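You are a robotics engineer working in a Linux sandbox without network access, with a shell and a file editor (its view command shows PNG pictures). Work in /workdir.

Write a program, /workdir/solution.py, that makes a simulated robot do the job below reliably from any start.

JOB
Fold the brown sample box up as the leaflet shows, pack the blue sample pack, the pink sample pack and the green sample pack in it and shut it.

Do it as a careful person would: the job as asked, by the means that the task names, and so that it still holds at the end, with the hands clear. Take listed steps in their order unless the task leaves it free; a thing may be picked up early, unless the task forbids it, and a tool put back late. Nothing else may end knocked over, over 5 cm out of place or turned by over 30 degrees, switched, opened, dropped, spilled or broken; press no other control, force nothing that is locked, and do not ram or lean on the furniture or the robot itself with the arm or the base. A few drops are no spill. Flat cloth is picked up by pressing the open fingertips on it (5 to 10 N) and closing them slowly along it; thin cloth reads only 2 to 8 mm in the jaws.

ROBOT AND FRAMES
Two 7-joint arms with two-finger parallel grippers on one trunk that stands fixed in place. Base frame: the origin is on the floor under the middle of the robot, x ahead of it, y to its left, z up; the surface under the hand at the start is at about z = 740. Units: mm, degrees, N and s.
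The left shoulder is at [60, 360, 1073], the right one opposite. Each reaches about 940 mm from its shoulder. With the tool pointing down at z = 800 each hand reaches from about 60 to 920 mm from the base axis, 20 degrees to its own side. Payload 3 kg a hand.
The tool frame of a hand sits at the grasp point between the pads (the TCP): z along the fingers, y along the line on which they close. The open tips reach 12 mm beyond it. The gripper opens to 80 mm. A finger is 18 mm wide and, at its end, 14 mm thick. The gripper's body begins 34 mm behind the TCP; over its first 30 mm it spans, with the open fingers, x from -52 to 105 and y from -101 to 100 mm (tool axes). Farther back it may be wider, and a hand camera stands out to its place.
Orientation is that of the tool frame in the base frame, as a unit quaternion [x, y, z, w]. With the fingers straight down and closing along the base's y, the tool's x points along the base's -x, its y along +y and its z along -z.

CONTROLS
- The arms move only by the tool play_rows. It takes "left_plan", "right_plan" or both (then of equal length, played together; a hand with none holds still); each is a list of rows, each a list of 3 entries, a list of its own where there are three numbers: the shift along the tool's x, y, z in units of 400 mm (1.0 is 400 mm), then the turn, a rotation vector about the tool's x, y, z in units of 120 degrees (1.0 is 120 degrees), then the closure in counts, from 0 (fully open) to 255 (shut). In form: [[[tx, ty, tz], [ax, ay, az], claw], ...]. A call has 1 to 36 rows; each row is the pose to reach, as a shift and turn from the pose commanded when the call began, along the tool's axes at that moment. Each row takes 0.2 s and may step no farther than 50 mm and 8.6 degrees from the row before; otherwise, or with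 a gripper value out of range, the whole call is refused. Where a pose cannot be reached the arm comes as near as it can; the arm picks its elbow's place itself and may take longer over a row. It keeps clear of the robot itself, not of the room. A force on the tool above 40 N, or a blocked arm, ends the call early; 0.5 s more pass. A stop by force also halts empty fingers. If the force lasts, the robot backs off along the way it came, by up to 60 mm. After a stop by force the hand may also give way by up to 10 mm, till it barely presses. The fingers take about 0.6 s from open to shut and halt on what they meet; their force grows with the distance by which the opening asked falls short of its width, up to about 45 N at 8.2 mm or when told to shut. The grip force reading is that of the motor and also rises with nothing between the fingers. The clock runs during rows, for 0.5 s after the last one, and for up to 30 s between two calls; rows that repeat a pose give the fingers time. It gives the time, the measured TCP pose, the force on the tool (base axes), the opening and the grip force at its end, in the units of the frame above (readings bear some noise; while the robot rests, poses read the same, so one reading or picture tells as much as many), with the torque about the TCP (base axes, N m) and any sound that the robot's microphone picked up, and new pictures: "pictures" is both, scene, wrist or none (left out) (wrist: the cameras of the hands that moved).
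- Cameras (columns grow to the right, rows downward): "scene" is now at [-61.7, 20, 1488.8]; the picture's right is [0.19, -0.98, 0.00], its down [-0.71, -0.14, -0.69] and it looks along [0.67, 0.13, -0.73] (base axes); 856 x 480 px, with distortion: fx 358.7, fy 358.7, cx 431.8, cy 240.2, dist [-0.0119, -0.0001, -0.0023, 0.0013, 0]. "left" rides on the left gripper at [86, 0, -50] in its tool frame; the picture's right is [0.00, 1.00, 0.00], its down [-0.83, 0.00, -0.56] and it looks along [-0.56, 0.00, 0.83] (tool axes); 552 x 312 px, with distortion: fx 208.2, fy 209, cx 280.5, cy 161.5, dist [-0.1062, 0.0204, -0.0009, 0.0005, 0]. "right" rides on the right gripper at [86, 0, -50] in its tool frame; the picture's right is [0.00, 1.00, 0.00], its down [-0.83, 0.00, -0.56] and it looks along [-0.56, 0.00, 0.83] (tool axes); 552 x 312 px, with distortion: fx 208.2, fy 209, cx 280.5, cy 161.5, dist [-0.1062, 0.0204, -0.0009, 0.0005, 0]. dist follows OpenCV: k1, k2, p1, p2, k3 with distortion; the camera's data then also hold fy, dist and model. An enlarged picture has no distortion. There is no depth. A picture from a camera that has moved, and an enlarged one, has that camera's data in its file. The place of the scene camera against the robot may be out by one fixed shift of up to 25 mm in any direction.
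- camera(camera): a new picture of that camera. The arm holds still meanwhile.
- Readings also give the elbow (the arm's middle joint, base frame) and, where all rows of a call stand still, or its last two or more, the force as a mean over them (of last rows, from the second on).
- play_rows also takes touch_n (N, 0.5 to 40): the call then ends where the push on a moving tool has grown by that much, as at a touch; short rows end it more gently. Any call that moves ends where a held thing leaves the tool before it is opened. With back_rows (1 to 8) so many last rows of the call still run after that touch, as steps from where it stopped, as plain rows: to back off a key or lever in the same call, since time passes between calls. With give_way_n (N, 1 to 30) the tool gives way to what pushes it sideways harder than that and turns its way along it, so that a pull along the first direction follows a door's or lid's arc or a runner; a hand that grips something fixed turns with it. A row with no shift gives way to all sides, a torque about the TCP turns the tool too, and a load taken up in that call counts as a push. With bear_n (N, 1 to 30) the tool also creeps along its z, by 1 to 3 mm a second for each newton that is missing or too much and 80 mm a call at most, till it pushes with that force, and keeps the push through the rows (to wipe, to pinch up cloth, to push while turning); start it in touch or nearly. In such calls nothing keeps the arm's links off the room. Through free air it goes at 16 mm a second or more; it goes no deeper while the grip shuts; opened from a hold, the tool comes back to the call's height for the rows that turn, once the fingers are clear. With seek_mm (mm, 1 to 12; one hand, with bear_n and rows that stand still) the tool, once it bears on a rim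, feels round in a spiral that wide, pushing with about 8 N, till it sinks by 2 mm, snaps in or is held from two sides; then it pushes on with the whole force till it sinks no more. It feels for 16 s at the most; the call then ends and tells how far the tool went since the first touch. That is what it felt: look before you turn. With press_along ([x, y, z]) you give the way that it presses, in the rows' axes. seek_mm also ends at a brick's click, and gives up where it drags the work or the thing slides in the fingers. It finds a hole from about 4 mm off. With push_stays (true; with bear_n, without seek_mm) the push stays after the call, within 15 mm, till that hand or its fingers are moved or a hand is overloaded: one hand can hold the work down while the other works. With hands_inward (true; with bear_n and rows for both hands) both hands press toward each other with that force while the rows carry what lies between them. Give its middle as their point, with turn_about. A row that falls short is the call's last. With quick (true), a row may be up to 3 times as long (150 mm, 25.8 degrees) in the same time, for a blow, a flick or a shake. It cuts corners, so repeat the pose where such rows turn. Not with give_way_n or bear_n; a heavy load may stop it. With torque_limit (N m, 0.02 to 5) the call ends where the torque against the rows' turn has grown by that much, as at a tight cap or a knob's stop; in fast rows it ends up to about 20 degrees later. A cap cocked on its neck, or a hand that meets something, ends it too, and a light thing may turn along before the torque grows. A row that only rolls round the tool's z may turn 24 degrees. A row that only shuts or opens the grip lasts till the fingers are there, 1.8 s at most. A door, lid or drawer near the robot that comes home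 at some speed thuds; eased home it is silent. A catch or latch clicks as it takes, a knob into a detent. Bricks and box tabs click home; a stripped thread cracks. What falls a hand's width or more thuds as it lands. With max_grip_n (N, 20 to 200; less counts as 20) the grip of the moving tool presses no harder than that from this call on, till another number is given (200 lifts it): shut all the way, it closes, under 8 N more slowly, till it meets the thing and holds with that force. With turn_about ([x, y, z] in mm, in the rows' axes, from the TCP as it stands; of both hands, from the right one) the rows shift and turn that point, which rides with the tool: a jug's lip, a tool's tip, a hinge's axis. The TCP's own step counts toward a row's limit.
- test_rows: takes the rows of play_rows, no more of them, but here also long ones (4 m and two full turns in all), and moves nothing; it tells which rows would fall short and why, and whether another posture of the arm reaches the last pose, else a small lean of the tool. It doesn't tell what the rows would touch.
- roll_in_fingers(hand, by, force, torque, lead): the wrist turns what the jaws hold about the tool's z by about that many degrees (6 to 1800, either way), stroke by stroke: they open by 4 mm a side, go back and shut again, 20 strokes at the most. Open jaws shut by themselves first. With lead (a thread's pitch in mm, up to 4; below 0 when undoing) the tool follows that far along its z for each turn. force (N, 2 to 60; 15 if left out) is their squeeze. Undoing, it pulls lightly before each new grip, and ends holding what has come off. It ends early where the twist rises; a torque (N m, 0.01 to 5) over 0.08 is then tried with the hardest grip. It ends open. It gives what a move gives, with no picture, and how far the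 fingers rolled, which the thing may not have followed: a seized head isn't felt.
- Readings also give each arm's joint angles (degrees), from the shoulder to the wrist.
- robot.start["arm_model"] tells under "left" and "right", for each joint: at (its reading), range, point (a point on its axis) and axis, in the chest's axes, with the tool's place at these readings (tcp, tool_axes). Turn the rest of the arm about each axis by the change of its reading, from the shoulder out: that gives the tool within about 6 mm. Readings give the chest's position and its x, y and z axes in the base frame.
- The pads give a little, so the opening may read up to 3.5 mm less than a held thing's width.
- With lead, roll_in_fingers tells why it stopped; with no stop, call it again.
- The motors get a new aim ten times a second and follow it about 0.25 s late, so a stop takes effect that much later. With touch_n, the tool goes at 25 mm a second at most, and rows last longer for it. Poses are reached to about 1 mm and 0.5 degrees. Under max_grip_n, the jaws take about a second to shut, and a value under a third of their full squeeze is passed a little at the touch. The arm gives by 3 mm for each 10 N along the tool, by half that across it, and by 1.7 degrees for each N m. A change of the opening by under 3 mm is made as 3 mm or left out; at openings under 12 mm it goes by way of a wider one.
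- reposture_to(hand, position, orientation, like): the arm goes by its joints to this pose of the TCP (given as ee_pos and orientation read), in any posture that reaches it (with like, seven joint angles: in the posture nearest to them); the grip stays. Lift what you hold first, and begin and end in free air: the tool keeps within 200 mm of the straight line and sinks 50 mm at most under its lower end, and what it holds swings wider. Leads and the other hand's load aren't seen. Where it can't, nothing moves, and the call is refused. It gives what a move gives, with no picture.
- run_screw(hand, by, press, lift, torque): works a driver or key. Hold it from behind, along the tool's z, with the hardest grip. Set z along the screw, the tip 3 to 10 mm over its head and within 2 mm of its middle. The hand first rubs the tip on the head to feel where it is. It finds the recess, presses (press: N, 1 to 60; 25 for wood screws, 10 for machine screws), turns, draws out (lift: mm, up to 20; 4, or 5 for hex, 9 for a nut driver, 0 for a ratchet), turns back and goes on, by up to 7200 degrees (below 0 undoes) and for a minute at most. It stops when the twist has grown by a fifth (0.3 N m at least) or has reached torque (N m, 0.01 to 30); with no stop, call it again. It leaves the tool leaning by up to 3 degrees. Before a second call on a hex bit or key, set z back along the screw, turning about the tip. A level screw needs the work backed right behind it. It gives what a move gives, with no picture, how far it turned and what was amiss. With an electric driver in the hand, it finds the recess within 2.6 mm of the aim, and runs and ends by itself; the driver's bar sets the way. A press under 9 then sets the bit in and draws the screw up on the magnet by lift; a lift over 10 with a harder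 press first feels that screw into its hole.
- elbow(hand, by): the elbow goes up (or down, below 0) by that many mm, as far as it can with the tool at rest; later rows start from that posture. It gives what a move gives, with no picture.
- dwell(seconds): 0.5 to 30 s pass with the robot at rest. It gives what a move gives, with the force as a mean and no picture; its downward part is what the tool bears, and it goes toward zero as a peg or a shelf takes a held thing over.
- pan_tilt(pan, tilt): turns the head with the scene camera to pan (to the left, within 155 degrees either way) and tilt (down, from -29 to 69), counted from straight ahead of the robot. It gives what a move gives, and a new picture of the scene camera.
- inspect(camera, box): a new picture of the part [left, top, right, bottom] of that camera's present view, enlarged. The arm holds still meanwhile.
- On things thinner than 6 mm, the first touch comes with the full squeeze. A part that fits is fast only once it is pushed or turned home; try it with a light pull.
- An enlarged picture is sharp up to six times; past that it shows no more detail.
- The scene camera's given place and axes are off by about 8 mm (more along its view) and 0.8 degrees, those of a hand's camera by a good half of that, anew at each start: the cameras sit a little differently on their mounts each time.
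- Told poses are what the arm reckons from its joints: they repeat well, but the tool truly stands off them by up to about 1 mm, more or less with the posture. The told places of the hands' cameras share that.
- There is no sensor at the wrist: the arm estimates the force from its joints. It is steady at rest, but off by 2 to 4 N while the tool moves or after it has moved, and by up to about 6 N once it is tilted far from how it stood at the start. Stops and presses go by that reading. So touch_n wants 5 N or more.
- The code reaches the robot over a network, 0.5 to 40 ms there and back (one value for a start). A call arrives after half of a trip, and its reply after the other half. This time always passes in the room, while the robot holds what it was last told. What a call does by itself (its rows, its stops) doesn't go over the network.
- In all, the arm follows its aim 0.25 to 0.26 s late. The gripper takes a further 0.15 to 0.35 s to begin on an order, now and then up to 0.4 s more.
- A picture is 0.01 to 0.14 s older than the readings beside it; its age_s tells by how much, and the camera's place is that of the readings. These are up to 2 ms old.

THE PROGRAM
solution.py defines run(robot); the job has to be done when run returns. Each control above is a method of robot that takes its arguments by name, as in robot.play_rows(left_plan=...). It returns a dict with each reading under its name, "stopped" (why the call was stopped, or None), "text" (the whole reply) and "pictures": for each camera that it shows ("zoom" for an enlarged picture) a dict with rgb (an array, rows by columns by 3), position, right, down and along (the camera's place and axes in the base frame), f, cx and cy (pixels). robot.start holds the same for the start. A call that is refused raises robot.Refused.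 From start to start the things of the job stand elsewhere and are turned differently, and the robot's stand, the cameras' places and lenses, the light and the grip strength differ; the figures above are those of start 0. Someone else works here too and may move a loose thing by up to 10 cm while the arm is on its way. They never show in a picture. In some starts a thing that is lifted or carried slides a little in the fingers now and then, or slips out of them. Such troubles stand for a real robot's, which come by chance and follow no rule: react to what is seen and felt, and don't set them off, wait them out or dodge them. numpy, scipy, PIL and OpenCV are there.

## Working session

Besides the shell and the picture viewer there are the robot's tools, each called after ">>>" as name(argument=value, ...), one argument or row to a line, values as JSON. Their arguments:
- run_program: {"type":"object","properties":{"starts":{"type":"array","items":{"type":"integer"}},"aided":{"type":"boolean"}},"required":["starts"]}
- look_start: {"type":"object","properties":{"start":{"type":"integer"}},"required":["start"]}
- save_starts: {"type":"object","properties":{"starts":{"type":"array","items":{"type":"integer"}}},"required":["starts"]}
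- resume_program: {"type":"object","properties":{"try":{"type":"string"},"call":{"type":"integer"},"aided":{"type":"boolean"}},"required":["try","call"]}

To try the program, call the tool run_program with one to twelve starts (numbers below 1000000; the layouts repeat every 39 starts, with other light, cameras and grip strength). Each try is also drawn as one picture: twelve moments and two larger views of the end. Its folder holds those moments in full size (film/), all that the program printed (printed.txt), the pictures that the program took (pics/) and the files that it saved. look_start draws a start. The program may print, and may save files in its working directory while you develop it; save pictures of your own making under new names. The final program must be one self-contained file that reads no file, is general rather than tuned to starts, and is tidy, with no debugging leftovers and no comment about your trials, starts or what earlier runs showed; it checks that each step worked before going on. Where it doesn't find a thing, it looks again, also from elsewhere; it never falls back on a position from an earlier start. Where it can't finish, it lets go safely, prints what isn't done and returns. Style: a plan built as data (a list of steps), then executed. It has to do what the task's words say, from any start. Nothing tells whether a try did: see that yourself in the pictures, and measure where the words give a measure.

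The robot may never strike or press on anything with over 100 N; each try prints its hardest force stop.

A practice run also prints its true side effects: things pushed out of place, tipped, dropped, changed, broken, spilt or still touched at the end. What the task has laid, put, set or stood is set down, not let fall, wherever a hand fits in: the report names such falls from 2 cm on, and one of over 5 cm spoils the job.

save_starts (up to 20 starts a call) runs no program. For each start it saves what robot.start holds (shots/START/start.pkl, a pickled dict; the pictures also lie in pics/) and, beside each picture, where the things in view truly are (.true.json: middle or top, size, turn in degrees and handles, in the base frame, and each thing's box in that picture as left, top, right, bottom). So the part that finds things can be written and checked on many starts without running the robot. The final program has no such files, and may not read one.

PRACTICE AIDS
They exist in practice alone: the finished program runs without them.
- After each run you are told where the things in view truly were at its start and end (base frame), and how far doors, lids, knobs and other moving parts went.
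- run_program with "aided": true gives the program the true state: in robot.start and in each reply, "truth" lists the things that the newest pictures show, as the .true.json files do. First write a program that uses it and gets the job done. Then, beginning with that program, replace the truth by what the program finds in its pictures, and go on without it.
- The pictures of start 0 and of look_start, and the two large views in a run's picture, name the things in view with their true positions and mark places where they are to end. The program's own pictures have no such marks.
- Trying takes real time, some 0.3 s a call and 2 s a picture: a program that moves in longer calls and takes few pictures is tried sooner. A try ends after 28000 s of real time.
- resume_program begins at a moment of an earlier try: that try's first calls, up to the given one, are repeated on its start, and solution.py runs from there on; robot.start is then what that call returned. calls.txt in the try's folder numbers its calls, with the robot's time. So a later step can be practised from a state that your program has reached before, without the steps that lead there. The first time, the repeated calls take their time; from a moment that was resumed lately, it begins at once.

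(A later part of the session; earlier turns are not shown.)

```bash
cd /workdir && sed -n 1,420p src/c_job.py
```

```text
# ------------------------------------------------------------------------- poses at the box

def pressing(box, spot, camera, lean=(0, 0), angle=0, height=CARD):
    """Shut fingers standing on the card at spot, the hand leaning toward lean by angle."""
    c, s = heading(angle)
    R = axes(-UP * c - vec(*lean, 0) * s, vec(*camera, 0))
    corners = np.array([R @ vec(a * HALF_PAD, b * FINGER, TIP) for a in (-1, 1) for b in (-1, 1)])
    lowest = corners[corners[:, 2] < corners[:, 2].min() + 0.5].mean(0)
    return Pose(box.to_base(vec(*spot, height) - lowest), box.R @ R, 0)


def across(box, point, lean, gap, camera, x=0):
    """Jaws that close in the box's y-z plane, their tips round point (y, z), leaning to the lid's end."""
    c, s = heading(lean)
    return box.tool(vec(x, *point), vec(0, -s, -c), vec(camera, 0, 0), gap)


def poking(box, point, lean, camera, corner):
    """Shut fingers with one long edge of their tips (corner: 1 front, -1 back) at point (y, z)."""
    c, s = heading(lean)
    front = vec(0, -c, s)
    return box.tool(vec(0, *point) - front * corner * HALF_PAD, vec(0, -s, -c), front * camera)


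def on_lid(wall, lid, along, out=CARD / 2):
    """(y, z) on the lid's outer face, for these angles of the back wall and the lid."""
    return (vec(END_Y, CARD / 2) + WALL * heading(wall) + along * heading(wall + lid)
            + out * heading(wall + lid - 90))


def on_flap(lid, flap, along, out=CARD / 2):
    return on_lid(90, lid, LID, 0) + along * heading(90 + lid + flap) + out * heading(lid + flap)


def on_inner_wall(wall, roll, along):
    """(y, z) on the inner wall's outer face, its two upper creases being bent by roll each."""
    reach = (WALL * heading(wall) + WALL_TOP * heading(wall + roll) + along * heading(wall + 2 * roll)
             + CARD / 2 * heading(wall + 2 * roll - 90))
    return vec(-END_Y - reach[0], CARD / 2 + reach[1])


# A panel that is swung up by the lifter while the other hand holds the card down at spot, leaning
# away by slant.  The lifter cants toward side so that one corner of its tips leads, and leans
# outward as the panel rises (lean: angles of the panel, leans at them).
Crease = namedtuple('Crease', 'lifter hinge outward length side cant lean spot away slant')
NEAR_LEAN, FAR_LEAN = ((40, 90), (0, 20)), ((70, 130), (0, 12))
LEFTWARD, RIGHTWARD = (0, -1), (0, 1)
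CREASES = {
    'near wing': Crease('left', (WING_X, 210), (1, 0), WING, LEFTWARD, 12, NEAR_LEAN, (-45, 272), RIGHTWARD, 12),
    'far wing': Crease('right', (-WING_X, 252), (-1, 0), WING, RIGHTWARD, 12, FAR_LEAN, (40, 210), LEFTWARD, 12),
    'flap': Crease('right', (0, END_Y + WALL + LID), (0, 1), FLAP, (1, 0), 10, ((40, 90), (0, 15)),
                   (0, 180), LEFTWARD, 12),
    'front wall': Crease('left', (0, -END_Y), (0, -1), WALL + WALL_TOP + INNER_WALL, (1, 0), 12, NEAR_LEAN,
                         (0, 35), RIGHTWARD, 0),
}


def facing_side(box):
    return 1 if box.R[0, 0] < 0 else -1


def side_crease(box, side):
    """How a side wall is raised where the blank lies, with each hand keeping to its own side."""
    facing, outward = side == facing_side(box), box.R[:, 0] * side
    lifter = 'left' if outward[1] > (-0.05 if facing else 0.05) else 'right'
    left = np.sign(box.R[1, 1])
    own = left if lifter == 'left' else -left
    shift = left * np.clip(reach('left', box.origin) - 700, 0, 35)
    spot = (-35 * side, shift - 20 * own)
    slant = np.clip((reach(other(lifter), box.to_base((*spot, 0))) - 735) / 2.8, 16, 30)
    return Crease(lifter, (side * SIDE_X, shift + 20 * own), (side, 0), WALL, (0, own), 12,
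                  NEAR_LEAN if facing else FAR_LEAN, spot, (0, -own), slant)


def holding(box, crease, wall=0):
    """A spot on the lid rises with the angle of the back wall."""
    camera = np.negative(crease.outward) if crease.slant else (-1, 0)
    rise = (crease.spot[1] - END_Y) * (heading(wall) - heading(0))
    return pressing(box, crease.spot, camera, crease.away, crease.slant).moved(box.R @ vec(0, *rise))


def within_reach(hand, pose):
    """Goes by the wrist, which stands about 205 mm behind the TCP."""
    return reach(hand, pose.p - pose.R[:, 2] * 205) < 770


class Swing:
    """Poses of a fingertip's corner in the plane in which a panel swings about its crease."""

    def __init__(self, box, crease):
        self.box, self.crease = box, crease
        self.hinge, self.out = vec(*crease.hinge, CARD / 2), vec(*crease.outward, 0)

    def at(self, point, lean=0):
        R = axes(-UP, self.out)
        side = np.sign(R[:, 1] @ vec(*self.crease.side, 0))
        R = turn(np.cross(UP, self.out), lean) @ R @ turn(UP, side * 20) @ turn((1, 0, 0), side * self.crease.cant)
        corner = self.hinge + self.out * point[0] + UP * point[1]
        return Pose(self.box.to_base(corner - R @ vec(-HALF_PAD, side * FINGER, TIP)), self.box.R @ R, 0)

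    def under(self, angle, short=0):
        """The point of the panel's outer face that lies short of its free edge by so much."""
        return (self.crease.length - short) * heading(angle) + CARD / 2 * heading(angle - 90)

    def pressed(self, arms):
        """How far the panel holds the lifter back from its aim; a mm is about 2.5 N."""
        return arms.given(self.crease.lifter) @ self.box.R @ self.out

    def pushing(self, angle, bite):
        lean, depth = np.interp(angle, *self.crease.lean), 13
        if angle > 90 - lean:
            return self.at(self.under(angle, depth) + bite * heading(angle + 90), lean)
        point = self.under(angle) - vec(bite, 0) - depth * heading(90 - lean)
        return self.at((point[0], max(point[1], 1.5)), lean)


# ---------------------------------------------------------------------------------- the job

class Job:
    def __init__(self, robot):
        self.arms = Arms(robot)
        self.eyes = Eyes(self.arms)
        self.station = self.berth = None       # where the box is folded, and where it is packed
        self.trouble = ''                      # what went wrong in the last attempt

    # ---- common moves

    def approach(self, goals, height=110):
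        """Brings the hands to the box and makes sure that it still is where it was seen."""
        self.arms.travel(goals, height)
        if not self.eyes.box_in_place():
            raise Trouble('the box has been moved')

    def hold_down(self, hand, pose, force):
        free, self.arms.holder = self.arms.force(hand), hand
        self.arms.go(hand, pose.raised(-force / 3), step=4)
        self.arms.bear(hand, force, free)

    # ---- making room

    def choose_station(self):
        """Within easy reach, with room for the hands behind the box and for the packs to its left."""
        edge, y, (xs, ys) = self.eyes.edge, min(-40, self.eyes.left - 345), self.eyes.obstacles.T
        behind = xs[(ys > y - 330) & (ys < y + 80)].min(initial=MAP_X.max())
        self.station = Frame(np.clip(min(570, behind - 255), edge + 80, edge + 190), y, 180)
        self.berth = Frame(max(self.station.x, edge + 115), y, 180)

    def blank_route(self):
        """Places of the blank on its way; one that lies the wrong way round swings over the front edge."""
        box, route = self.eyes.box, []
        if abs(wrap(box.yaw - 180)) > 75:
            yaws = sweep(wrap(box.yaw), 180, 90)
            route = [Frame(self.eyes.edge + 125, min(box.y, -200), yaw) for yaw in yaws]
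        return route + [self.station]

    def work_zone(self):
        outline = [(s * x, y, 0) for s in (-1, 1) for x, y in ((140, -137), (90, -184), (140, 265), (80, 322))]
        stops = [self.eyes.box] + self.blank_route()
        points = [a.toward(b, k).to_base(outline) for a, b in zip(stops, stops[1:]) for k in np.linspace(0, 1, 6)]
        points.append(self.station.to_base([(40, -205, 0), (-40, -205, 0), (155, -145, 0), (-155, -145, 0)]))
        return np.concatenate(points)

    def packs_in_the_way(self, margin=8):
        zone = self.work_zone()
        return [c for c, pack in self.eyes.packs.items() if clearance(footprint(pack), zone) < margin]

    def free_spot(self, colour):
        """The nearest place for this pack outside the work zone where all packs can still be gripped."""
        def cost(spot):
            return np.linalg.norm(spot.origin - eyes.packs[colour].origin) + 80 * (spot.yaw == 0)

        eyes, zone = self.eyes, self.work_zone()
        others = [pack for c, pack in eyes.packs.items() if c != colour]
        spots = [Pack(x, y, yaw) for yaw in (0, 90) for x in np.arange(eyes.edge + 45, eyes.edge + 350, 15)
                 for y in np.arange(self.station.y + 170, eyes.left - 40, 12)]
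        for spot in sorted(spots, key=cost):
            if (in_upright_reach(spot.origin, 25) and clearance(footprint(spot), zone) > 14
                    and all(clearance(a(spot), b(pack)) > 6 for pack in others
                            for a, b in ((footprint, footprint), (jaws_round, footprint), (footprint, jaws_round)))):
                return spot
        raise Trouble(f'there is no free place for the {colour} pack')

    def lay_aside(self, colour):
        spot = self.free_spot(colour)
        self.pick(colour)
        self.put(colour, spot)

    def clear_packs(self):
        self.lay_aside(min(self.packs_in_the_way(), key=lambda c: reach('left', self.eyes.packs[c].origin)))

    def first_side_in_reach(self):
        box = self.eyes.box
        crease = side_crease(box, facing_side(box))
        return ('out of reach' not in self.trouble
                and within_reach(other(crease.lifter), holding(box, crease))
                and within_reach(crease.lifter, Swing(box, crease).at((crease.length, 0)))
                and within_reach(crease.lifter, Swing(box, crease).pushing(142, 2)))

    def drag_blank(self):
        """Shut fingers press lightly on the flat blank and take it along, though not all the way."""
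        arms, box = self.arms, self.eyes.box
        way = vec(max(self.station.x, self.eyes.edge + 150), self.station.y, TABLE) - box.origin
        way *= min(105 / np.linalg.norm(way), 1.5)
        start = pressing(Frame(*(box.origin - way / 4)[:2], 0), (0, 0), RIGHT_OF_ROBOT)
        self.approach({'right': start.raised(8)})
        self.hold_down('right', start, 5)
        arms.go('right', arms.aim['right'].moved(way), step=3, bear_n=5)
        arms.go('right', start.moved(way).raised(25), step=8)

    def slide_box(self, route):
        """Takes the box by a raised side wall and slides it along the route."""
        def pinch(place, gap):
            wall = vec(side * heading(angle)[0], 0, heading(angle)[1])
            return place.tool(vec(side * SIDE_X, 0, CARD / 2) + wall * 26, -wall, vec(0, camera, 0), gap)

        arms, place = self.arms, self.eyes.box
        side = max((1, -1), key=lambda s: self.eyes.angles[panel(s, 'side')] + 10 * s)
        angle, camera = self.eyes.angles[panel(side, 'side')], 0
        for goal in route:
            best = np.sign(place.toward(goal, 0.5).R[:2, 1] @ RIGHT_OF_ROBOT)
            if best != camera:
                if camera:
                    arms.grip('right', 30)
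                    arms.go('right', arms.aim['right'].raised(40))
                come = arms.travel if camera else self.approach
                camera = best
                come({'right': pinch(place, 30).raised(40)}, 80)
                arms.go('right', pinch(place, 30), step=15)
                arms.grip('right', 0)
            arms.go('right', *[pinch(place.toward(goal, s), 0).raised(1) for s in np.linspace(0, 1, 15)[1:]], step=15)
            place = goal
        arms.grip('right', 30)
        arms.go('right', arms.aim['right'].raised(50))

    # ---- folding

    def holder_arc(self, crease):
        """The way on which the holder lays the raised lid on the table; the tray tips up meanwhile."""
        return [holding(self.eyes.box, crease, wall).raised(6) for wall in sweep(54, 0, 6)]

    def close_in(self, crease, pose):
        """Brings the holder just over its spot, and the lifter to pose."""
        holder = self.arms.holder = other(crease.lifter)
        if crease.spot[1] > END_Y:
            arc = self.holder_arc(crease)
            self.approach({holder: arc[0]})
            self.arms.go(holder, *arc, step=15)
            self.arms.travel({crease.lifter: pose})
        else:
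            self.approach({holder: holding(self.eyes.box, crease).raised(6), crease.lifter: pose})

    def raise_edge(self, swing, top):
        """Holds the card down, presses a fingertip's corner against the panel's cut edge and lifts it."""
        def felt_level(point, height):
            """How much higher than thought a surface lies that the fingertip has come to rest on."""
            return arms.measured(lifter).p[2] - swing.at((point, height - CARD / 2)).p[2]

        arms, crease = self.arms, swing.crease
        lifter, holder, hold, start = crease.lifter, other(crease.lifter), holding(swing.box, crease), crease.length + 6
        overhang = self.eyes.edge - swing.box.to_base(swing.hinge + swing.out * crease.length)[0]
        self.close_in(crease, swing.at((start, 4)))
        free = arms.force(holder)
        if abs(overhang) < 18:
            # By the table's edge the fingertip has to pass just over the table: it feels the card's height.
            spot = crease.length - 34
            arms.go(lifter, *[swing.at(point) for point in ((start, 18), (spot, 18), (spot, 4))], step=20)
            arms.go(lifter, swing.at((spot, -0.5)), step=3)
            swing.hinge[2] += felt_level(spot, CARD)
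            arms.go(lifter, *[swing.at(point) for point in ((spot, 18), (start, 18), (start, 4))], step=20)
        low = -CARD / 2 + (-1.5 if overhang >= 18 else 0.5 if overhang > -18 else -2)
        arms.move({holder: [hold.raised(-7)], lifter: [swing.at((start, low))]}, step=3)
        arms.bear(holder, 23, free)
        if overhang <= -18:
            # On the table it slides along just touching.
            swing.hinge[2] += felt_level(start, 0)
            arms.go(lifter, *[swing.at((start - way, -CARD / 2 - 0.7)) for way in (0, 2, 4, 6)])
            low = -CARD / 2 - 0.7 - np.clip(felt_level(start, 0) - 0.3, 0, 1.5)
        for bite in (6, 8.5, 11, 13.5):
            arms.go(lifter, swing.at((crease.length - bite, low)), step=2)
            if swing.pressed(arms) > 4:
                break
        if swing.pressed(arms) < 2:
            raise Trouble('the fingertip has missed the edge')
        swing.hinge += swing.out * (swing.pressed(arms) + 0.7 - bite)
        arms.go(lifter, *[swing.at(swing.under(a, 7) + vec(0, low + CARD / 2 + min(a / 3, 2))) for a in sweep(3, top, 3)])

    def crease(self, name, top, dwell=4):
        """Bends a panel over to the angle top, from where it springs back part of the way."""
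        arms, box, angle = self.arms, self.eyes.box, self.eyes.angles[name]
        crease = CREASES.get(name) or side_crease(box, 1 if name == 'near side' else -1)
        lifter, holder, swing, hold = crease.lifter, other(crease.lifter), Swing(box, crease), holding(box, crease)
        first = max(15, angle - 12)
        if angle < 18:
            self.raise_edge(swing, 60)
            if swing.pressed(arms) < 1.2:
                raise Trouble('the fingertip has slipped off the edge')
            height = swing.under(first)[1]
            arms.go(lifter, swing.at(swing.under(45) + vec(10, 4)), swing.at((crease.length + 8, height)),
                    swing.at((crease.length + 5, 1.5)), step=10)
        else:
            self.close_in(crease, swing.pushing(first, -6))
            self.hold_down(holder, hold, 22)
        arms.go(lifter, *[swing.pushing(a, np.interp(a, (60, 120), (6, 2))) for a in sweep(first, top, 5)])
        arms.wait(dwell)
        back = [swing.pushing(a, 0) for a in np.linspace(top, top * 0.5, 6)]
        arms.go(lifter, *back, back[-1].raised(50))
        if crease.spot[1] > END_Y:
            arms.park(lifter)
            arms.go(holder, *self.holder_arc(crease)[::-1], step=15)
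        else:
            arms.go(holder, hold.raised(70))

    def fold_ears(self, end, enough):
        """Pinches each ear of the front (end -1) or back (1) and rolls it in about its crease."""
        def pinch(side, angle, gap, up=0):
            c, s = heading(self.eyes.angles[panel(side, 'side')] + 3)
            wall, inward = vec(side * c, 0, s), vec(-side * s, 0, c)
            ear = vec(0, end, 0) * heading(angle)[0] + inward * heading(angle)[1]
            return box.tool(vec(side * SIDE_X, end * EAR_Y, CARD / 2) + wall * (26 + up) + ear * 30, -wall, ear, gap)

        arms, box, hand = self.arms, self.eyes.box, 'left' if end < 0 else 'right'
        hold = pressing(box, (0, 190 if end < 0 else -160), (0, -end), (0, -end), 10)
        ears = {side: self.eyes.angles[panel(side, 'front ear' if end < 0 else 'back ear')] for side in (-1, 1)}
        for k, side in enumerate(side for side in ears if ears[side] < enough):
            start = ears[side]
            if k == 0:
                self.approach({other(hand): hold.raised(6), hand: pinch(side, start, 30, 35)})
                self.hold_down(other(hand), hold, 20)
                arms.go(hand, pinch(side, start, 30), step=15)
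            else:
                arms.travel({hand: pinch(side, start, 30)}, 90)
            arms.grip(hand, 0)
            arms.go(hand, *[pinch(side, a, 0) for a in sweep(start, 150, 7.9)[1:]])
            arms.wait(4)
            arms.go(hand, *[pinch(side, a, 0) for a in sweep(150, 90, 7.9)[1:]])
            arms.go(hand, *[pinch(side, 90, 20)] * 3, pinch(side, 90, 20, 50))
        arms.go(other(hand), hold.raised(70))

    def press_back_ears(self, enough):
        """Pushes the back ears further in, so that they stay clear of the back wall."""
        def push(side, angle, off=0):
            c, s = heading(angle)
            point = (vec(side * SIDE_X, EAR_Y) + 40 * vec(-side * s, c) + (CARD / 2 + off) * vec(side * c, s)
                     + vec(-side * FINGER, HALF_PAD))
            return box.tool(vec(*point, 25), -UP, vec(0, 1, 0))

        arms, box = self.arms, self.eyes.box
        hold = pressing(box, (0, -55), (0, -1), (0, -1), 10)
        ears = {side: self.eyes.angles[panel(side, 'back ear')] for side in (-1, 1)}
        for k, side in enumerate(side for side in ears if ears[side] < enough):
            start = push(side, ears[side], 10)
            if k == 0:
                self.approach({'left': hold.raised(6), 'right': start.raised(35)})
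                self.hold_down('left', hold, 20)
            arms.travel({'right': start}, 80)
            arms.go('right', *[push(side, a) for a in sweep(ears[side], 163, 5)])
            arms.go('right', *[push(side, a) for a in sweep(160, 70, 10)])
        arms.move({'left': [hold.raised(80)], 'right': [arms.aim['right'].raised(60)]})

    def lift_front_wall(self):
        arms, box = self.arms, self.eyes.box
        self.raise_edge(Swing(box, CREASES['front wall']), 66)
        arms.go('left', arms.aim['left'].moved(box.R @ vec(0, -75, 5)), step=15)
        arms.go('right', arms.aim['right'].raised(85))

    def roll_front_wall(self):
        """The leading finger raises the front wall and rolls the inner wall over; the palm seats its tabs."""
        def jaws(point, lean, gap, share=0):
            """Point lies at the leading (share 1) or trailing (-1) pad, or between them."""
            return across(box, point - share * gap / 2 * heading(lean), -lean, gap, 1, x=-45)

        def leading_back(point, lean):
            return jaws(point - FINGER * heading(lean), lean, 44, 1)

        def side_grip(gap, down=0):
            c, s = heading(87)
            wall = vec(c, 0, s)
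            return box.tool(vec(SIDE_X, 50, CARD / 2) + wall * (24 - down),
                            -wall * heading(15)[0] - vec(0, heading(15)[1], 0), vec(0, 1, 0), gap)

        arms, box = self.arms, self.eyes.box
        start = min(self.eyes.angles['front wall'], 60)
        if self.eyes.angles['wall top'] < 25:
            path = [leading_back(on_inner_wall(start, 0, INNER_WALL) - vec(14, 12), 0)]
            path += [leading_back(on_inner_wall(a, 0, INNER_WALL) - vec(0, 12), 0) for a in sweep(start, 60, 10)]
            course = [(68, 3, 5), (78, 5, 10), (91, 7, 20)] + [(92, roll, 20) for roll in (12, 17, 22, 27, 33)]
            path += [leading_back(on_inner_wall(wall, roll, 37 + roll / 5), lean) for wall, roll, lean in course]
            path += [jaws(on_inner_wall(91, roll, 36), 20, 44, 1) for roll in (38, 43, 47)]
        else:
            outer_face = [vec(-END_Y - 2, 0) + 41 * heading(180 - a) for a in sweep(start - 14, 90, 8)]
            path = [jaws(point, 20, 70, -1) for point in outer_face]
            path += [jaws(outer_face[-1], 20, gap, -1) for gap in (62, 53, 44, 44)]
        path += [jaws(vec(-83.5, z), lean, gap, -1) for z, lean, gap in (
            (35, 17, 44), (33, 13, 44), (31, 10, 41), (28, 7, 37), (26, 5, 33), (24, 2, 29), (23, 0, 25),
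            (22, 0, 21), (21, 0, 17), (21, 0, 13))]
        self.approach({'right': side_grip(30).raised(40), 'left': path[0].raised(50)}, 150)
        arms.move({'right': [side_grip(30)], 'left': path[:1]}, step=15)
        arms.grip('right', 0)
        free, arms.holder = arms.force('left'), 'right'
        arms.go('right', side_grip(0, 3))
        arms.go('left', *path[1:], step=8)
        # Where the tabs scrape on the floor, a firm squeeze lifts them.  After that the jaws only
        # guide the inner wall: squeezed, it could not slide down.
        upright = partial(jaws, vec(-78.3, 20), 0)
        arms.go('left', *[upright(8.5)] * 4)
        for _ in range(4):
            if arms.width('left') < 10.3:
                break
            for gap in (0, 20, 8.5):
                arms.go('left', *[upright(gap)] * 4)
        clicks = arms.clicks
        arms.go('left', jaws(vec(-78.3, 4), 0, 8.5), step=4)
        arms.bear('left', 26, free)
        for _ in range(2):
            if arms.clicks < clicks + 2:
                arms.go('left', *[arms.aim['left']] * 18, bear_n=30)
        arms.go('left', *[arms.aim['left'].opened(16)] * 18, bear_n=30)
        arms.go('left', arms.aim['left'].raised(17), step=3)
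        arms.grip('left', 40)
        arms.go('left', arms.aim['left'].raised(65), step=15)
```

```bash
cd /workdir && sed -n 421,830p src/c_job.py
```

```text
        arms.grip('right', 30)
        arms.go('right', arms.aim['right'].moved(box.R @ vec(0, 40, 70)))

    def seat_front_wall(self):
        arms, box = self.arms, self.eyes.box
        top = across(box, (-EAR_Y, WALL + CARD), 0, 0, 1, x=-10)
        self.approach({'left': top.raised(10)})
        self.hold_down('left', top, 27)
        arms.go('left', top.raised(25), step=5)

    def raise_back_wall(self):
        """The tray is tipped a little, so that a finger gets under the flap's edge and swings the lid up."""
        def pinch(tip, gap, up=0):
            point = vec(-END_Y, 0) + 3.4 * heading(tip) + (28 + up) * heading(tip + 90)
            return across(box, point, -tip, gap, -1)

        def finger(angle, overlap, tip=0):
            """The camera has to be on top, which takes the wrist near the end of its range."""
            edge = vec(-END_Y, 0) + 2 * END_Y * heading(tip) + (WALL + LID + FLAP) * heading(angle)
            pose = poking(box, edge - overlap * heading(max(angle, 50)), 40, 1, 1)
            return pose._replace(R=pose.R @ turn(UP, -13))

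        arms, box = self.arms, self.eyes.box
        aside = box.R @ vec(0, 70, 0)
        self.approach({'left': pinch(0, 30).raised(40), 'right': finger(8, 36, 10).moved(aside)})
        arms.go('left', pinch(0, 30), step=15)
        arms.grip('left', 0)
        arms.holder = 'left'
        arms.go('left', pinch(10, 0, 1))
        arms.go('right', finger(8, 36, 10), step=10)
        # The finger draws back as it lifts: pushed edgewise, the lid would buckle at its own crease.
        course = ((11, 35, 10), (14, 31, 6), (17, 27, 3), (20, 23, 0))
        arms.move({'left': [pinch(tip, 0, tip / 10) for _, _, tip in course], 'right': [finger(*c) for c in course]}, step=8)
        arms.go('right', *[finger(a, np.interp(a, (20, 50), (23, 16))) for a in sweep(25, 93, 5)], step=20)
        arms.wait(3)
        arms.go('right', *[finger(a, 16) for a in sweep(88, 25, 9)], finger(25, 16).moved(aside), step=30)
        arms.grip('left', 30)
        arms.go('left', pinch(0, 30, 60))

    def level_tray(self):
        """Takes the tipped tray by its front wall and sets it down."""
        def pinch(tip, gap, up=0):
            point = vec(END_Y, 0) + (END_Y + EAR_Y) * heading(180 - tip) + (28 + up) * heading(90 - tip)
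            return across(self.eyes.box, point, tip, gap, -1)

        arms, tip = self.arms, self.eyes.angles['floor']
        self.approach({'left': pinch(tip, 36, 40)})
        arms.go('left', pinch(tip, 36), step=15)
        arms.grip('left', 0)
        arms.go('left', *[pinch(a, 0) for a in sweep(tip, 6, 4)])
        arms.feel('left', pinch(0, 0, -8), 6)
        arms.grip('left', 30)
        arms.go('left', pinch(0, 30, 60))

    # ---- packing

    def obstacles(self, colour, height):
        """The panels and the other packs that rise more than so far over this pack's underside."""
        eyes = self.eyes
        bodies = solids(placed_panels(eyes.box, eyes.angles))
        bodies += [pack.corners() for c, pack in eyes.packs.items() if c != colour]
        return [body for body in bodies if body[:, 2].max() > TABLE + eyes.packs[colour].underside + height]

    def room_for_jaws(self, colour, shift=0):
        """Further up, where the walls can meet them, the fingers are thicker than at their tips."""
        jaws = jaws_round(self.eyes.packs[colour]) + shift
        return min([np.inf] + [clearance(jaws, body) - thicker for height, thicker in ((GRIP_HEIGHT, 0), (35, 12))
                               for body in self.obstacles(colour, height)])

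    def drag_pack(self, colour, shift):
        """A fingertip rests lightly on the pack and takes it along; the hand leans where it has to."""
        arms, pack = self.arms, self.eyes.packs[colour]
        camera, lean, angle = (-1, 0), (0, 0), 0
        if not in_upright_reach(pack.origin):
            lean = unit(SHOULDER['left'] - pack.origin[:2]) * np.sign(reach('left', pack.origin) - np.mean(UPRIGHT_REACH))
            camera, angle = -lean, 35
        touch = pressing(Frame(pack.x, pack.y, 0), 6 * unit(shift)[:2], camera, lean, angle, pack.underside + PACK[2])
        arms.travel({'left': touch.raised(10)})
        if not arms.feel('left', touch.raised(-4), 5):
            raise Trouble(f'the {colour} pack is not where it was seen')
        arms.go('left', arms.aim['left'].raised(-1.5))
        arms.go('left', arms.aim['left'].moved(shift), step=5)
        arms.go('left', arms.aim['left'].raised(10), step=4)
        arms.go('left', arms.aim['left'].raised(50))

    def draw_clear(self, colour):
        """Drags the pack by the shortest free way to where an upright hand has room to grip it."""
        def will_do(shift):
            swept = np.concatenate([footprint(pack) + shift * share for share in (0.2, 1)])
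            return (in_upright_reach(pack.origin + shift, 30) and self.eyes.on_table(pack.origin + shift, 45)
                    and self.room_for_jaws(colour, shift) > 4
                    and all(clearance(swept, body) > min(clearance(footprint(pack), body), 4) - 1 for body in bodies))

        pack, bodies = self.eyes.packs[colour], self.obstacles(colour, 1)
        shifts = (vec(*heading(bearing), 0) * way for way in range(15, 220, 10) for bearing in range(0, 360, 10))
        shift = next(filter(will_do, shifts), None)
        if shift is None:
            raise Trouble(f'the {colour} pack is hemmed in')
        self.drag_pack(colour, shift)
        self.arms.park()
        self.eyes.look()

    def hover_over(self, colour):
        """Comes down over the pack, and follows it if it is moved meanwhile."""
        pack, height = self.eyes.packs[colour], 70
        for _ in range(6):
            self.arms.travel({'left': grasp(pack, 60).raised(height)}, 0)
            last, pack = pack, self.eyes.pack_below('left', colour)
            steady = np.linalg.norm(pack.origin - last.origin) < (15 if height == 70 else 5)
            if steady and height < 70:
                return pack
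            height = 45 if steady else 70
        raise Trouble(f'the {colour} pack does not keep still')

    def pick(self, colour):
        if not in_upright_reach(self.eyes.packs[colour].origin):
            self.draw_clear(colour)
        arms, pack = self.arms, self.hover_over(colour)
        if self.room_for_jaws(colour) < -1:
            self.draw_clear(colour)
            pack = self.hover_over(colour)
        pose = grasp(pack, np.clip(50 + 2 * self.room_for_jaws(colour), 48, 62))
        arms.go('left', pose.raised(45), pose.raised(18), step=20)
        if arms.feel('left', pose, 8):
            raise Trouble(f'the fingers met something beside the {colour} pack')
        arms.grip('left', 0, max_grip_n=25)
        self.check_grip(colour)

    def check_grip(self, colour):
        if abs(self.arms.width('left') - PACK[1]) > 6:
            raise Trouble(f'the {colour} pack is not in the fingers')

    def carry(self, goal, sag):
        """Takes the held pack to above goal, just over the other packs and, near the box, over its walls."""
        tray, poses = self.eyes.box.to_base([(x, y, 0) for x in (-140, 140) for y in (-85, 320)]), []
        for pose in self.arms.crossing('left', goal, goal.p[2], 16):
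            height = sag + np.interp(clearance(pose.p[None], tray), (62, 100), (WALL + 13, PACK[2] + 8))
            poses.append(pose._replace(p=vec(*pose.p[:2], TABLE + height + GRIP_HEIGHT + TIP)))
        self.arms.go('left', *poses)

    def lower(self, colour, place):
        """Brings the held pack down at place; tells whether it got there.  One that leant is pressed level."""
        arms, pose, sag = self.arms, grasp(place, 0), self.eyes.packs[colour].underside
        self.carry(pose, sag)
        self.check_grip(colour)
        held = self.eyes.pack_in_hand('left', colour)
        pose = pose.moved(-pose.R[:, 0] * (pose.R[:, 0] @ (held.origin - arms.measured('left').p)))
        arms.go('left', pose._replace(p=vec(*pose.p[:2], arms.aim['left'].p[2])))
        arms.feel('left', pose.raised(-2), 7)
        if sag > 2 * CARD and (arms.measured('left').p - pose.p)[2] > 5:
            arms.feel('left', pose.raised(-2), 14)
        return (arms.measured('left').p - pose.p)[2] < 14

    def put(self, colour, place):
        """Sets the held pack down at place or, if something is in the way there, back where it was."""
        arms, arrived = self.arms, self.lower(colour, place)
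        if not arrived:
            self.lower(colour, self.eyes.packs[colour])
        arms.grip('left', PACK[1] + 4.5, max_grip_n=200)
        arms.go('left', arms.aim['left'].raised(25), step=8)
        arms.go('left', arms.aim['left'].raised(45))
        if not arrived:
            raise Trouble(f'the {colour} pack met something on its way down')

    def pack(self, colour, x):
        self.pick(colour)
        box = self.eyes.box
        self.put(colour, Pack(*box.to_base((x, 4, 0))[:2], box.yaw + 90, CARD))

    def push_packs_over(self):
        """Slides the first two packs toward the far side, which leaves room for the third."""
        def finger(x):
            return box.tool(vec(x + HALF_PAD, y, 9), -UP, vec(1, 0, 0))

        box = self.eyes.box
        x, y, _ = self.place_of('pink')
        self.approach({'left': finger(x + PACK[1] / 2 + 7).raised(55)})
        if self.arms.feel('left', finger(x + PACK[1] / 2 + 7), 8):
            raise Trouble('the fingers met something beside the pink pack')
        self.arms.go('left', finger(2), step=5)
        self.arms.go('left', finger(9), finger(9).raised(70), step=20)

    def packs_under_the_wings(self):
        return [colour for colour in COLOURS if abs(self.place_of(colour)[0]) > 56]

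    def centre_pack(self):
        colour = self.packs_under_the_wings()[0]
        x = self.place_of(colour)[0]
        self.drag_pack(colour, self.eyes.box.R @ vec(np.sign(x) * 48 - x, 0, 0))

    # ---- shutting

    def shut_lid(self):
        """The right hand swings the lid over while the left one guides the flap in."""
        def push(wall, lid, lean, along):
            return poking(box, on_lid(wall, lid, along), lean, -1, 1 if wall + lid < 180 - lean else -1)

        def straddle(lid, gap=60):
            """One finger behind the back wall, the other one on the lid."""
            behind = vec(END_Y + 1, 39)
            offset, along = on_lid(90, lid, 0) - behind, heading(90 + lid)
            reach_on = -offset @ along + np.sqrt((offset @ along) ** 2 - offset @ offset + gap ** 2)
            chord = offset + reach_on * along
            return across(box, behind + chord / 2, np.degrees(np.arctan2(chord[1], -chord[0])), gap, -1)

        def spread(along, lean, gap):
            """The leading finger keeps the lid bent over while the other one passes above the crease."""
            return across(box, on_lid(90, 48, along) + (FINGER + gap / 2) * heading(-lean), lean, gap, -1)

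        def guide(lid, flap, out=CARD / 2):
            return poking(box, on_flap(lid, flap, 23, out), -20, 1, -1)

        arms, box, wall, bent = self.arms, self.eyes.box, self.eyes.angles['back wall'], self.eyes.angles['lid']
        if bent < 30:
            swing = [push(a, 0, 40, 130) for a in sweep(wall - 8, 90, 10)]
            swing += [push(90, lid, 45, 130 - lid) for lid in (10, 20, 30)]
            start = push(wall - 18, 0, 40, 135)
        else:
            # A lid that is bent already is pushed low down, or its wings would catch on the ears.
            swing = [push(a, bent + 6, 46, 32) for a in sweep(wall, 90, 8)]
            start = swing[0].moved(box.R @ vec(0, 35, 0))
        hold = poking(box, (-83, 51), -40, 1, -0.6)
        self.approach({'left': hold.raised(8), 'right': start}, 220)
        self.hold_down('left', hold.raised(1), 10)
        arms.go('right', *swing, push(90, 45, 45, 85), step=25)
        arms.go('right', across(box, on_lid(90, 45, 75), 45, 0, -1))
        course = ((89, 36, 30), (89, 28, 60), (80, 28, 76), (66, 28, 76), (66, 38, 76), (66, 45, 70))
        arms.go('right', *[spread(*c) for c in course], straddle(50), step=10)
        arms.go('left', hold.raised(10), poking(box, (-130, 75), -40, 1, -1), poking(box, (-130, 190), -20, 1, -1))
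        arms.go('left', guide(50, 55, 20), guide(50, 62), step=20)
        course = ((55, 75), (62, 88), (68, 99), (74, 100), (79, 99))
        arms.move({'left': [guide(*c) for c in course], 'right': [straddle(c[0]) for c in course]}, step=6)
        arms.go('right', straddle(82), straddle(85), step=4)
        arms.go('left', poking(box, (-120, 90), -20, 1, -1))
        arms.go('right', *[straddle(lid) for lid in (90, 93, 96)], step=4)
        arms.park('left')
        off = straddle(92)
        arms.go('right', off.moved(-off.R[:, 2] * 8), off.moved(-off.R[:, 2] * 80), step=8)

    # ---- checks

    def folded(self, least, *names):
        return all(self.eyes.angles[name] >= least for name in names)

    def is_shut(self):
        return self.eyes.angles['back wall'] + self.eyes.angles['lid'] > 175

    def place_of(self, colour):
        return self.eyes.box.to_local(self.eyes.packs[colour].origin)

    def off_the_tray(self, colour):
        return clearance(footprint(self.eyes.packs[colour]), footprint(self.eyes.box, 2 * SIDE_X, 2 * END_Y)) > 12

    def packed(self, colour, most):
        """The pack lies square in the tray, on the near side of those packed before it and short of x = most."""
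        least = max([-75] + [self.place_of(c)[0] + PACK[1] - 7 for c in COLOURS[:COLOURS.index(colour)]])
        (x, y, _), askew = self.place_of(colour), wrap(self.eyes.packs[colour].yaw - self.eyes.box.yaw - 90, 180)
        return least < x < most and abs(y - 4) < 17 and abs(askew) < 12


RIGHT_OF_ROBOT = (0, -1)
GRIP_HEIGHT = 7.5             # of the fingertips over the underside of a gripped pack
UPRIGHT_REACH = (320, 775)    # from the shoulder, for a hand that points straight down at the table


def panel(side, name):
    return ('near ' if side > 0 else 'far ') + name


def reach(hand, point):
    return np.linalg.norm(point[:2] - SHOULDER[hand])


def in_upright_reach(point, margin=0):
    return UPRIGHT_REACH[0] + margin < reach('left', point) < UPRIGHT_REACH[1] - margin


def footprint(frame, length=PACK[0], width=PACK[1]):
    return frame.to_base([(a * length / 2, b * width / 2, 0) for a in (-1, 1) for b in (-1, 1)])


def jaws_round(pack):
    """The footprint of jaws that stand open 8 mm to either side of the pack."""
    return footprint(pack, 2 * HALF_PAD, PACK[1] + 2 * (8 + FINGER))


def grasp(pack, gap):
    camera = 1 if abs(wrap(pack.yaw - 80)) < 90 else -1
    return pack.tool(vec(0, 0, pack.underside + GRIP_HEIGHT), -UP, vec(camera, 0, 0), gap)


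# --------------------------------------------------------------------------------- the plan

# A step is done when its check holds; act(attempt) is tried until then, at most tries times.  Its
# shapes are angles at which it may leave panels; those that all of them name are measured after it.
# Its needs are steps that set right whatever has been disturbed since.
Step = namedtuple('Step', 'what act check shapes tries needs', defaults=[(), 4, ()])

LATCHED = {'front wall': 90, 'wall top': 87, 'inner wall': 93, 'near side': 89, 'far side': 89,
           'near front ear': 90, 'far front ear': 90}
RESTING = [{'floor': 0, 'back wall': 35}, {'floor': 32, 'back wall': 0}]    # on its floor, or on its lid
CURLED = {'front wall': 51, 'wall top': 42, 'inner wall': 63}
LID_SHAPES = [{'back wall': wall, 'lid': lid, 'flap': flap} for wall, lid, flap in ((88, 93, 87), (48, 40, 58), (46, 22, 54))]


def make_plan(job):
    eyes = job.eyes

    def fold(what, act, names, usual, least):
        return Step(what, act, partial(job.folded, least, *names), [dict.fromkeys(names, usual)], 5)

    def crease(name, top, usual, least, dwell=4):
        def act(attempt):
            job.crease(name, top + min(4 * attempt, 11) * (eyes.angles[name] > 0.8 * usual), dwell)
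        return fold(f'fold the {name} up', act, [name], usual, least)._replace(tries=8)

    def lid_crease(name, top, usual, least, dwell=4):
        return crease(name, top, usual, least, dwell)._replace(shapes=[{**rest, name: usual} for rest in RESTING])

    def pack(colour, x, most, *needs):
        aside = Step(f'take the {colour} pack out again', lambda k: job.lay_aside(colour), partial(job.off_the_tray, colour))
        return Step(f'pack the {colour} pack', lambda k: job.pack(colour, x), partial(job.packed, colour, most),
                    tries=8, needs=(aside, *needs))

    def clear(margin):
        return Step('clear the packs off the work place', lambda k: job.clear_packs(),
                    lambda: not job.packs_in_the_way(margin), tries=10)

    def slide(what, route, distance, angle):
        return Step(what, lambda k: job.slide_box(route()), lambda: eyes.box.near(route()[-1], distance, angle),
                    needs=(level,))

    def needing(needs, *steps):
        return [step._replace(needs=(*needs, *step.needs)) for step in steps]

    first, second = (panel(side * facing_side(eyes.box), 'side') for side in (1, -1))
    front_ears, back_ears = ([panel(side, f'{end} ear') for side in (1, -1)] for end in ('front', 'back'))
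    level = Step('set the tray down', lambda k: job.level_tray(), lambda: not job.folded(10, 'floor'), RESTING)
    blue = pack('blue', -36, -29)
    room = Step('make room for the green pack', lambda k: job.push_packs_over(), lambda: job.place_of('pink')[0] < -14)
    nearer = Step('bring the blank within reach', lambda k: job.drag_blank(), job.first_side_in_reach, tries=6)
    return [
        clear(8),
        *needing([clear(0), nearer], crease(first, 142, 78, 70)),
        *needing([clear(0)], slide('lay the blank square', job.blank_route, 10, 2.5)),
        *needing(
            [clear(-5), slide('put the blank back', job.blank_route, 30, 6)],
            crease(second, 142, 78, 70),
            fold('fold the front ears in', lambda k: job.fold_ears(-1, 68), front_ears, 80, 68),
            fold('fold the back ears in', lambda k: job.fold_ears(1, 60), back_ears, 80, 60),
            fold('lift the front wall', lambda k: job.lift_front_wall(), ['front wall'], 21, 14),
            Step('roll the inner wall over', lambda k: job.roll_front_wall(), partial(job.folded, 80, 'front wall'),
                 [LATCHED, CURLED]),
            Step('click the tabs in', lambda k: job.seat_front_wall(), lambda: job.arms.clicks >= 2, tries=2),
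            fold('press the back ears in', lambda k: job.press_back_ears(84), back_ears, 88, 84),
            fold('raise the back wall', lambda k: job.raise_back_wall(), ['back wall'], 36, 25),
            lid_crease('near wing', 161, 89, 84),
            lid_crease('far wing', 160, 89, 84),
            lid_crease('flap', 102, 54, 45, 0.5)),
        level,
        slide('set the tray well on the table', lambda: [job.berth], 15, 4),
        *needing(
            [slide('put the tray back', lambda: [job.berth], 30, 6)],
            blue,
            pack('pink', 26, 40, blue),
            room,
            pack('green', 42, 75, room),
            Step('leave room for the wings', lambda k: job.centre_pack(), lambda: not job.packs_under_the_wings()),
            Step('shut the lid', lambda k: job.shut_lid(), job.is_shut, LID_SHAPES, 6)),
    ]


def carry_out(job, step):
    for attempt in range(step.tries):
        if step.check():
            return True
        for need in step.needs:
            carry_out(job, need)
        try:
            step.act(attempt)
            job.arms.park()
            job.trouble = ''
        except Trouble as trouble:
            job.trouble = str(trouble)
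            print(f'{step.what}: {trouble}')
            job.arms.let_go()
        job.eyes.look(step.shapes)
    return step.check()


def run(robot):
    job = Job(robot)
    plan = []
    try:
        for hand in HANDS:
            job.arms.settle(hand)
        job.eyes.survey()
        job.choose_station()
        plan = make_plan(job)
        while plan and carry_out(job, plan[0]):
            plan.pop(0)
    except Trouble as trouble:
        print(trouble)
    if plan:
        print('Not done:', '; '.join(step.what for step in plan))
```

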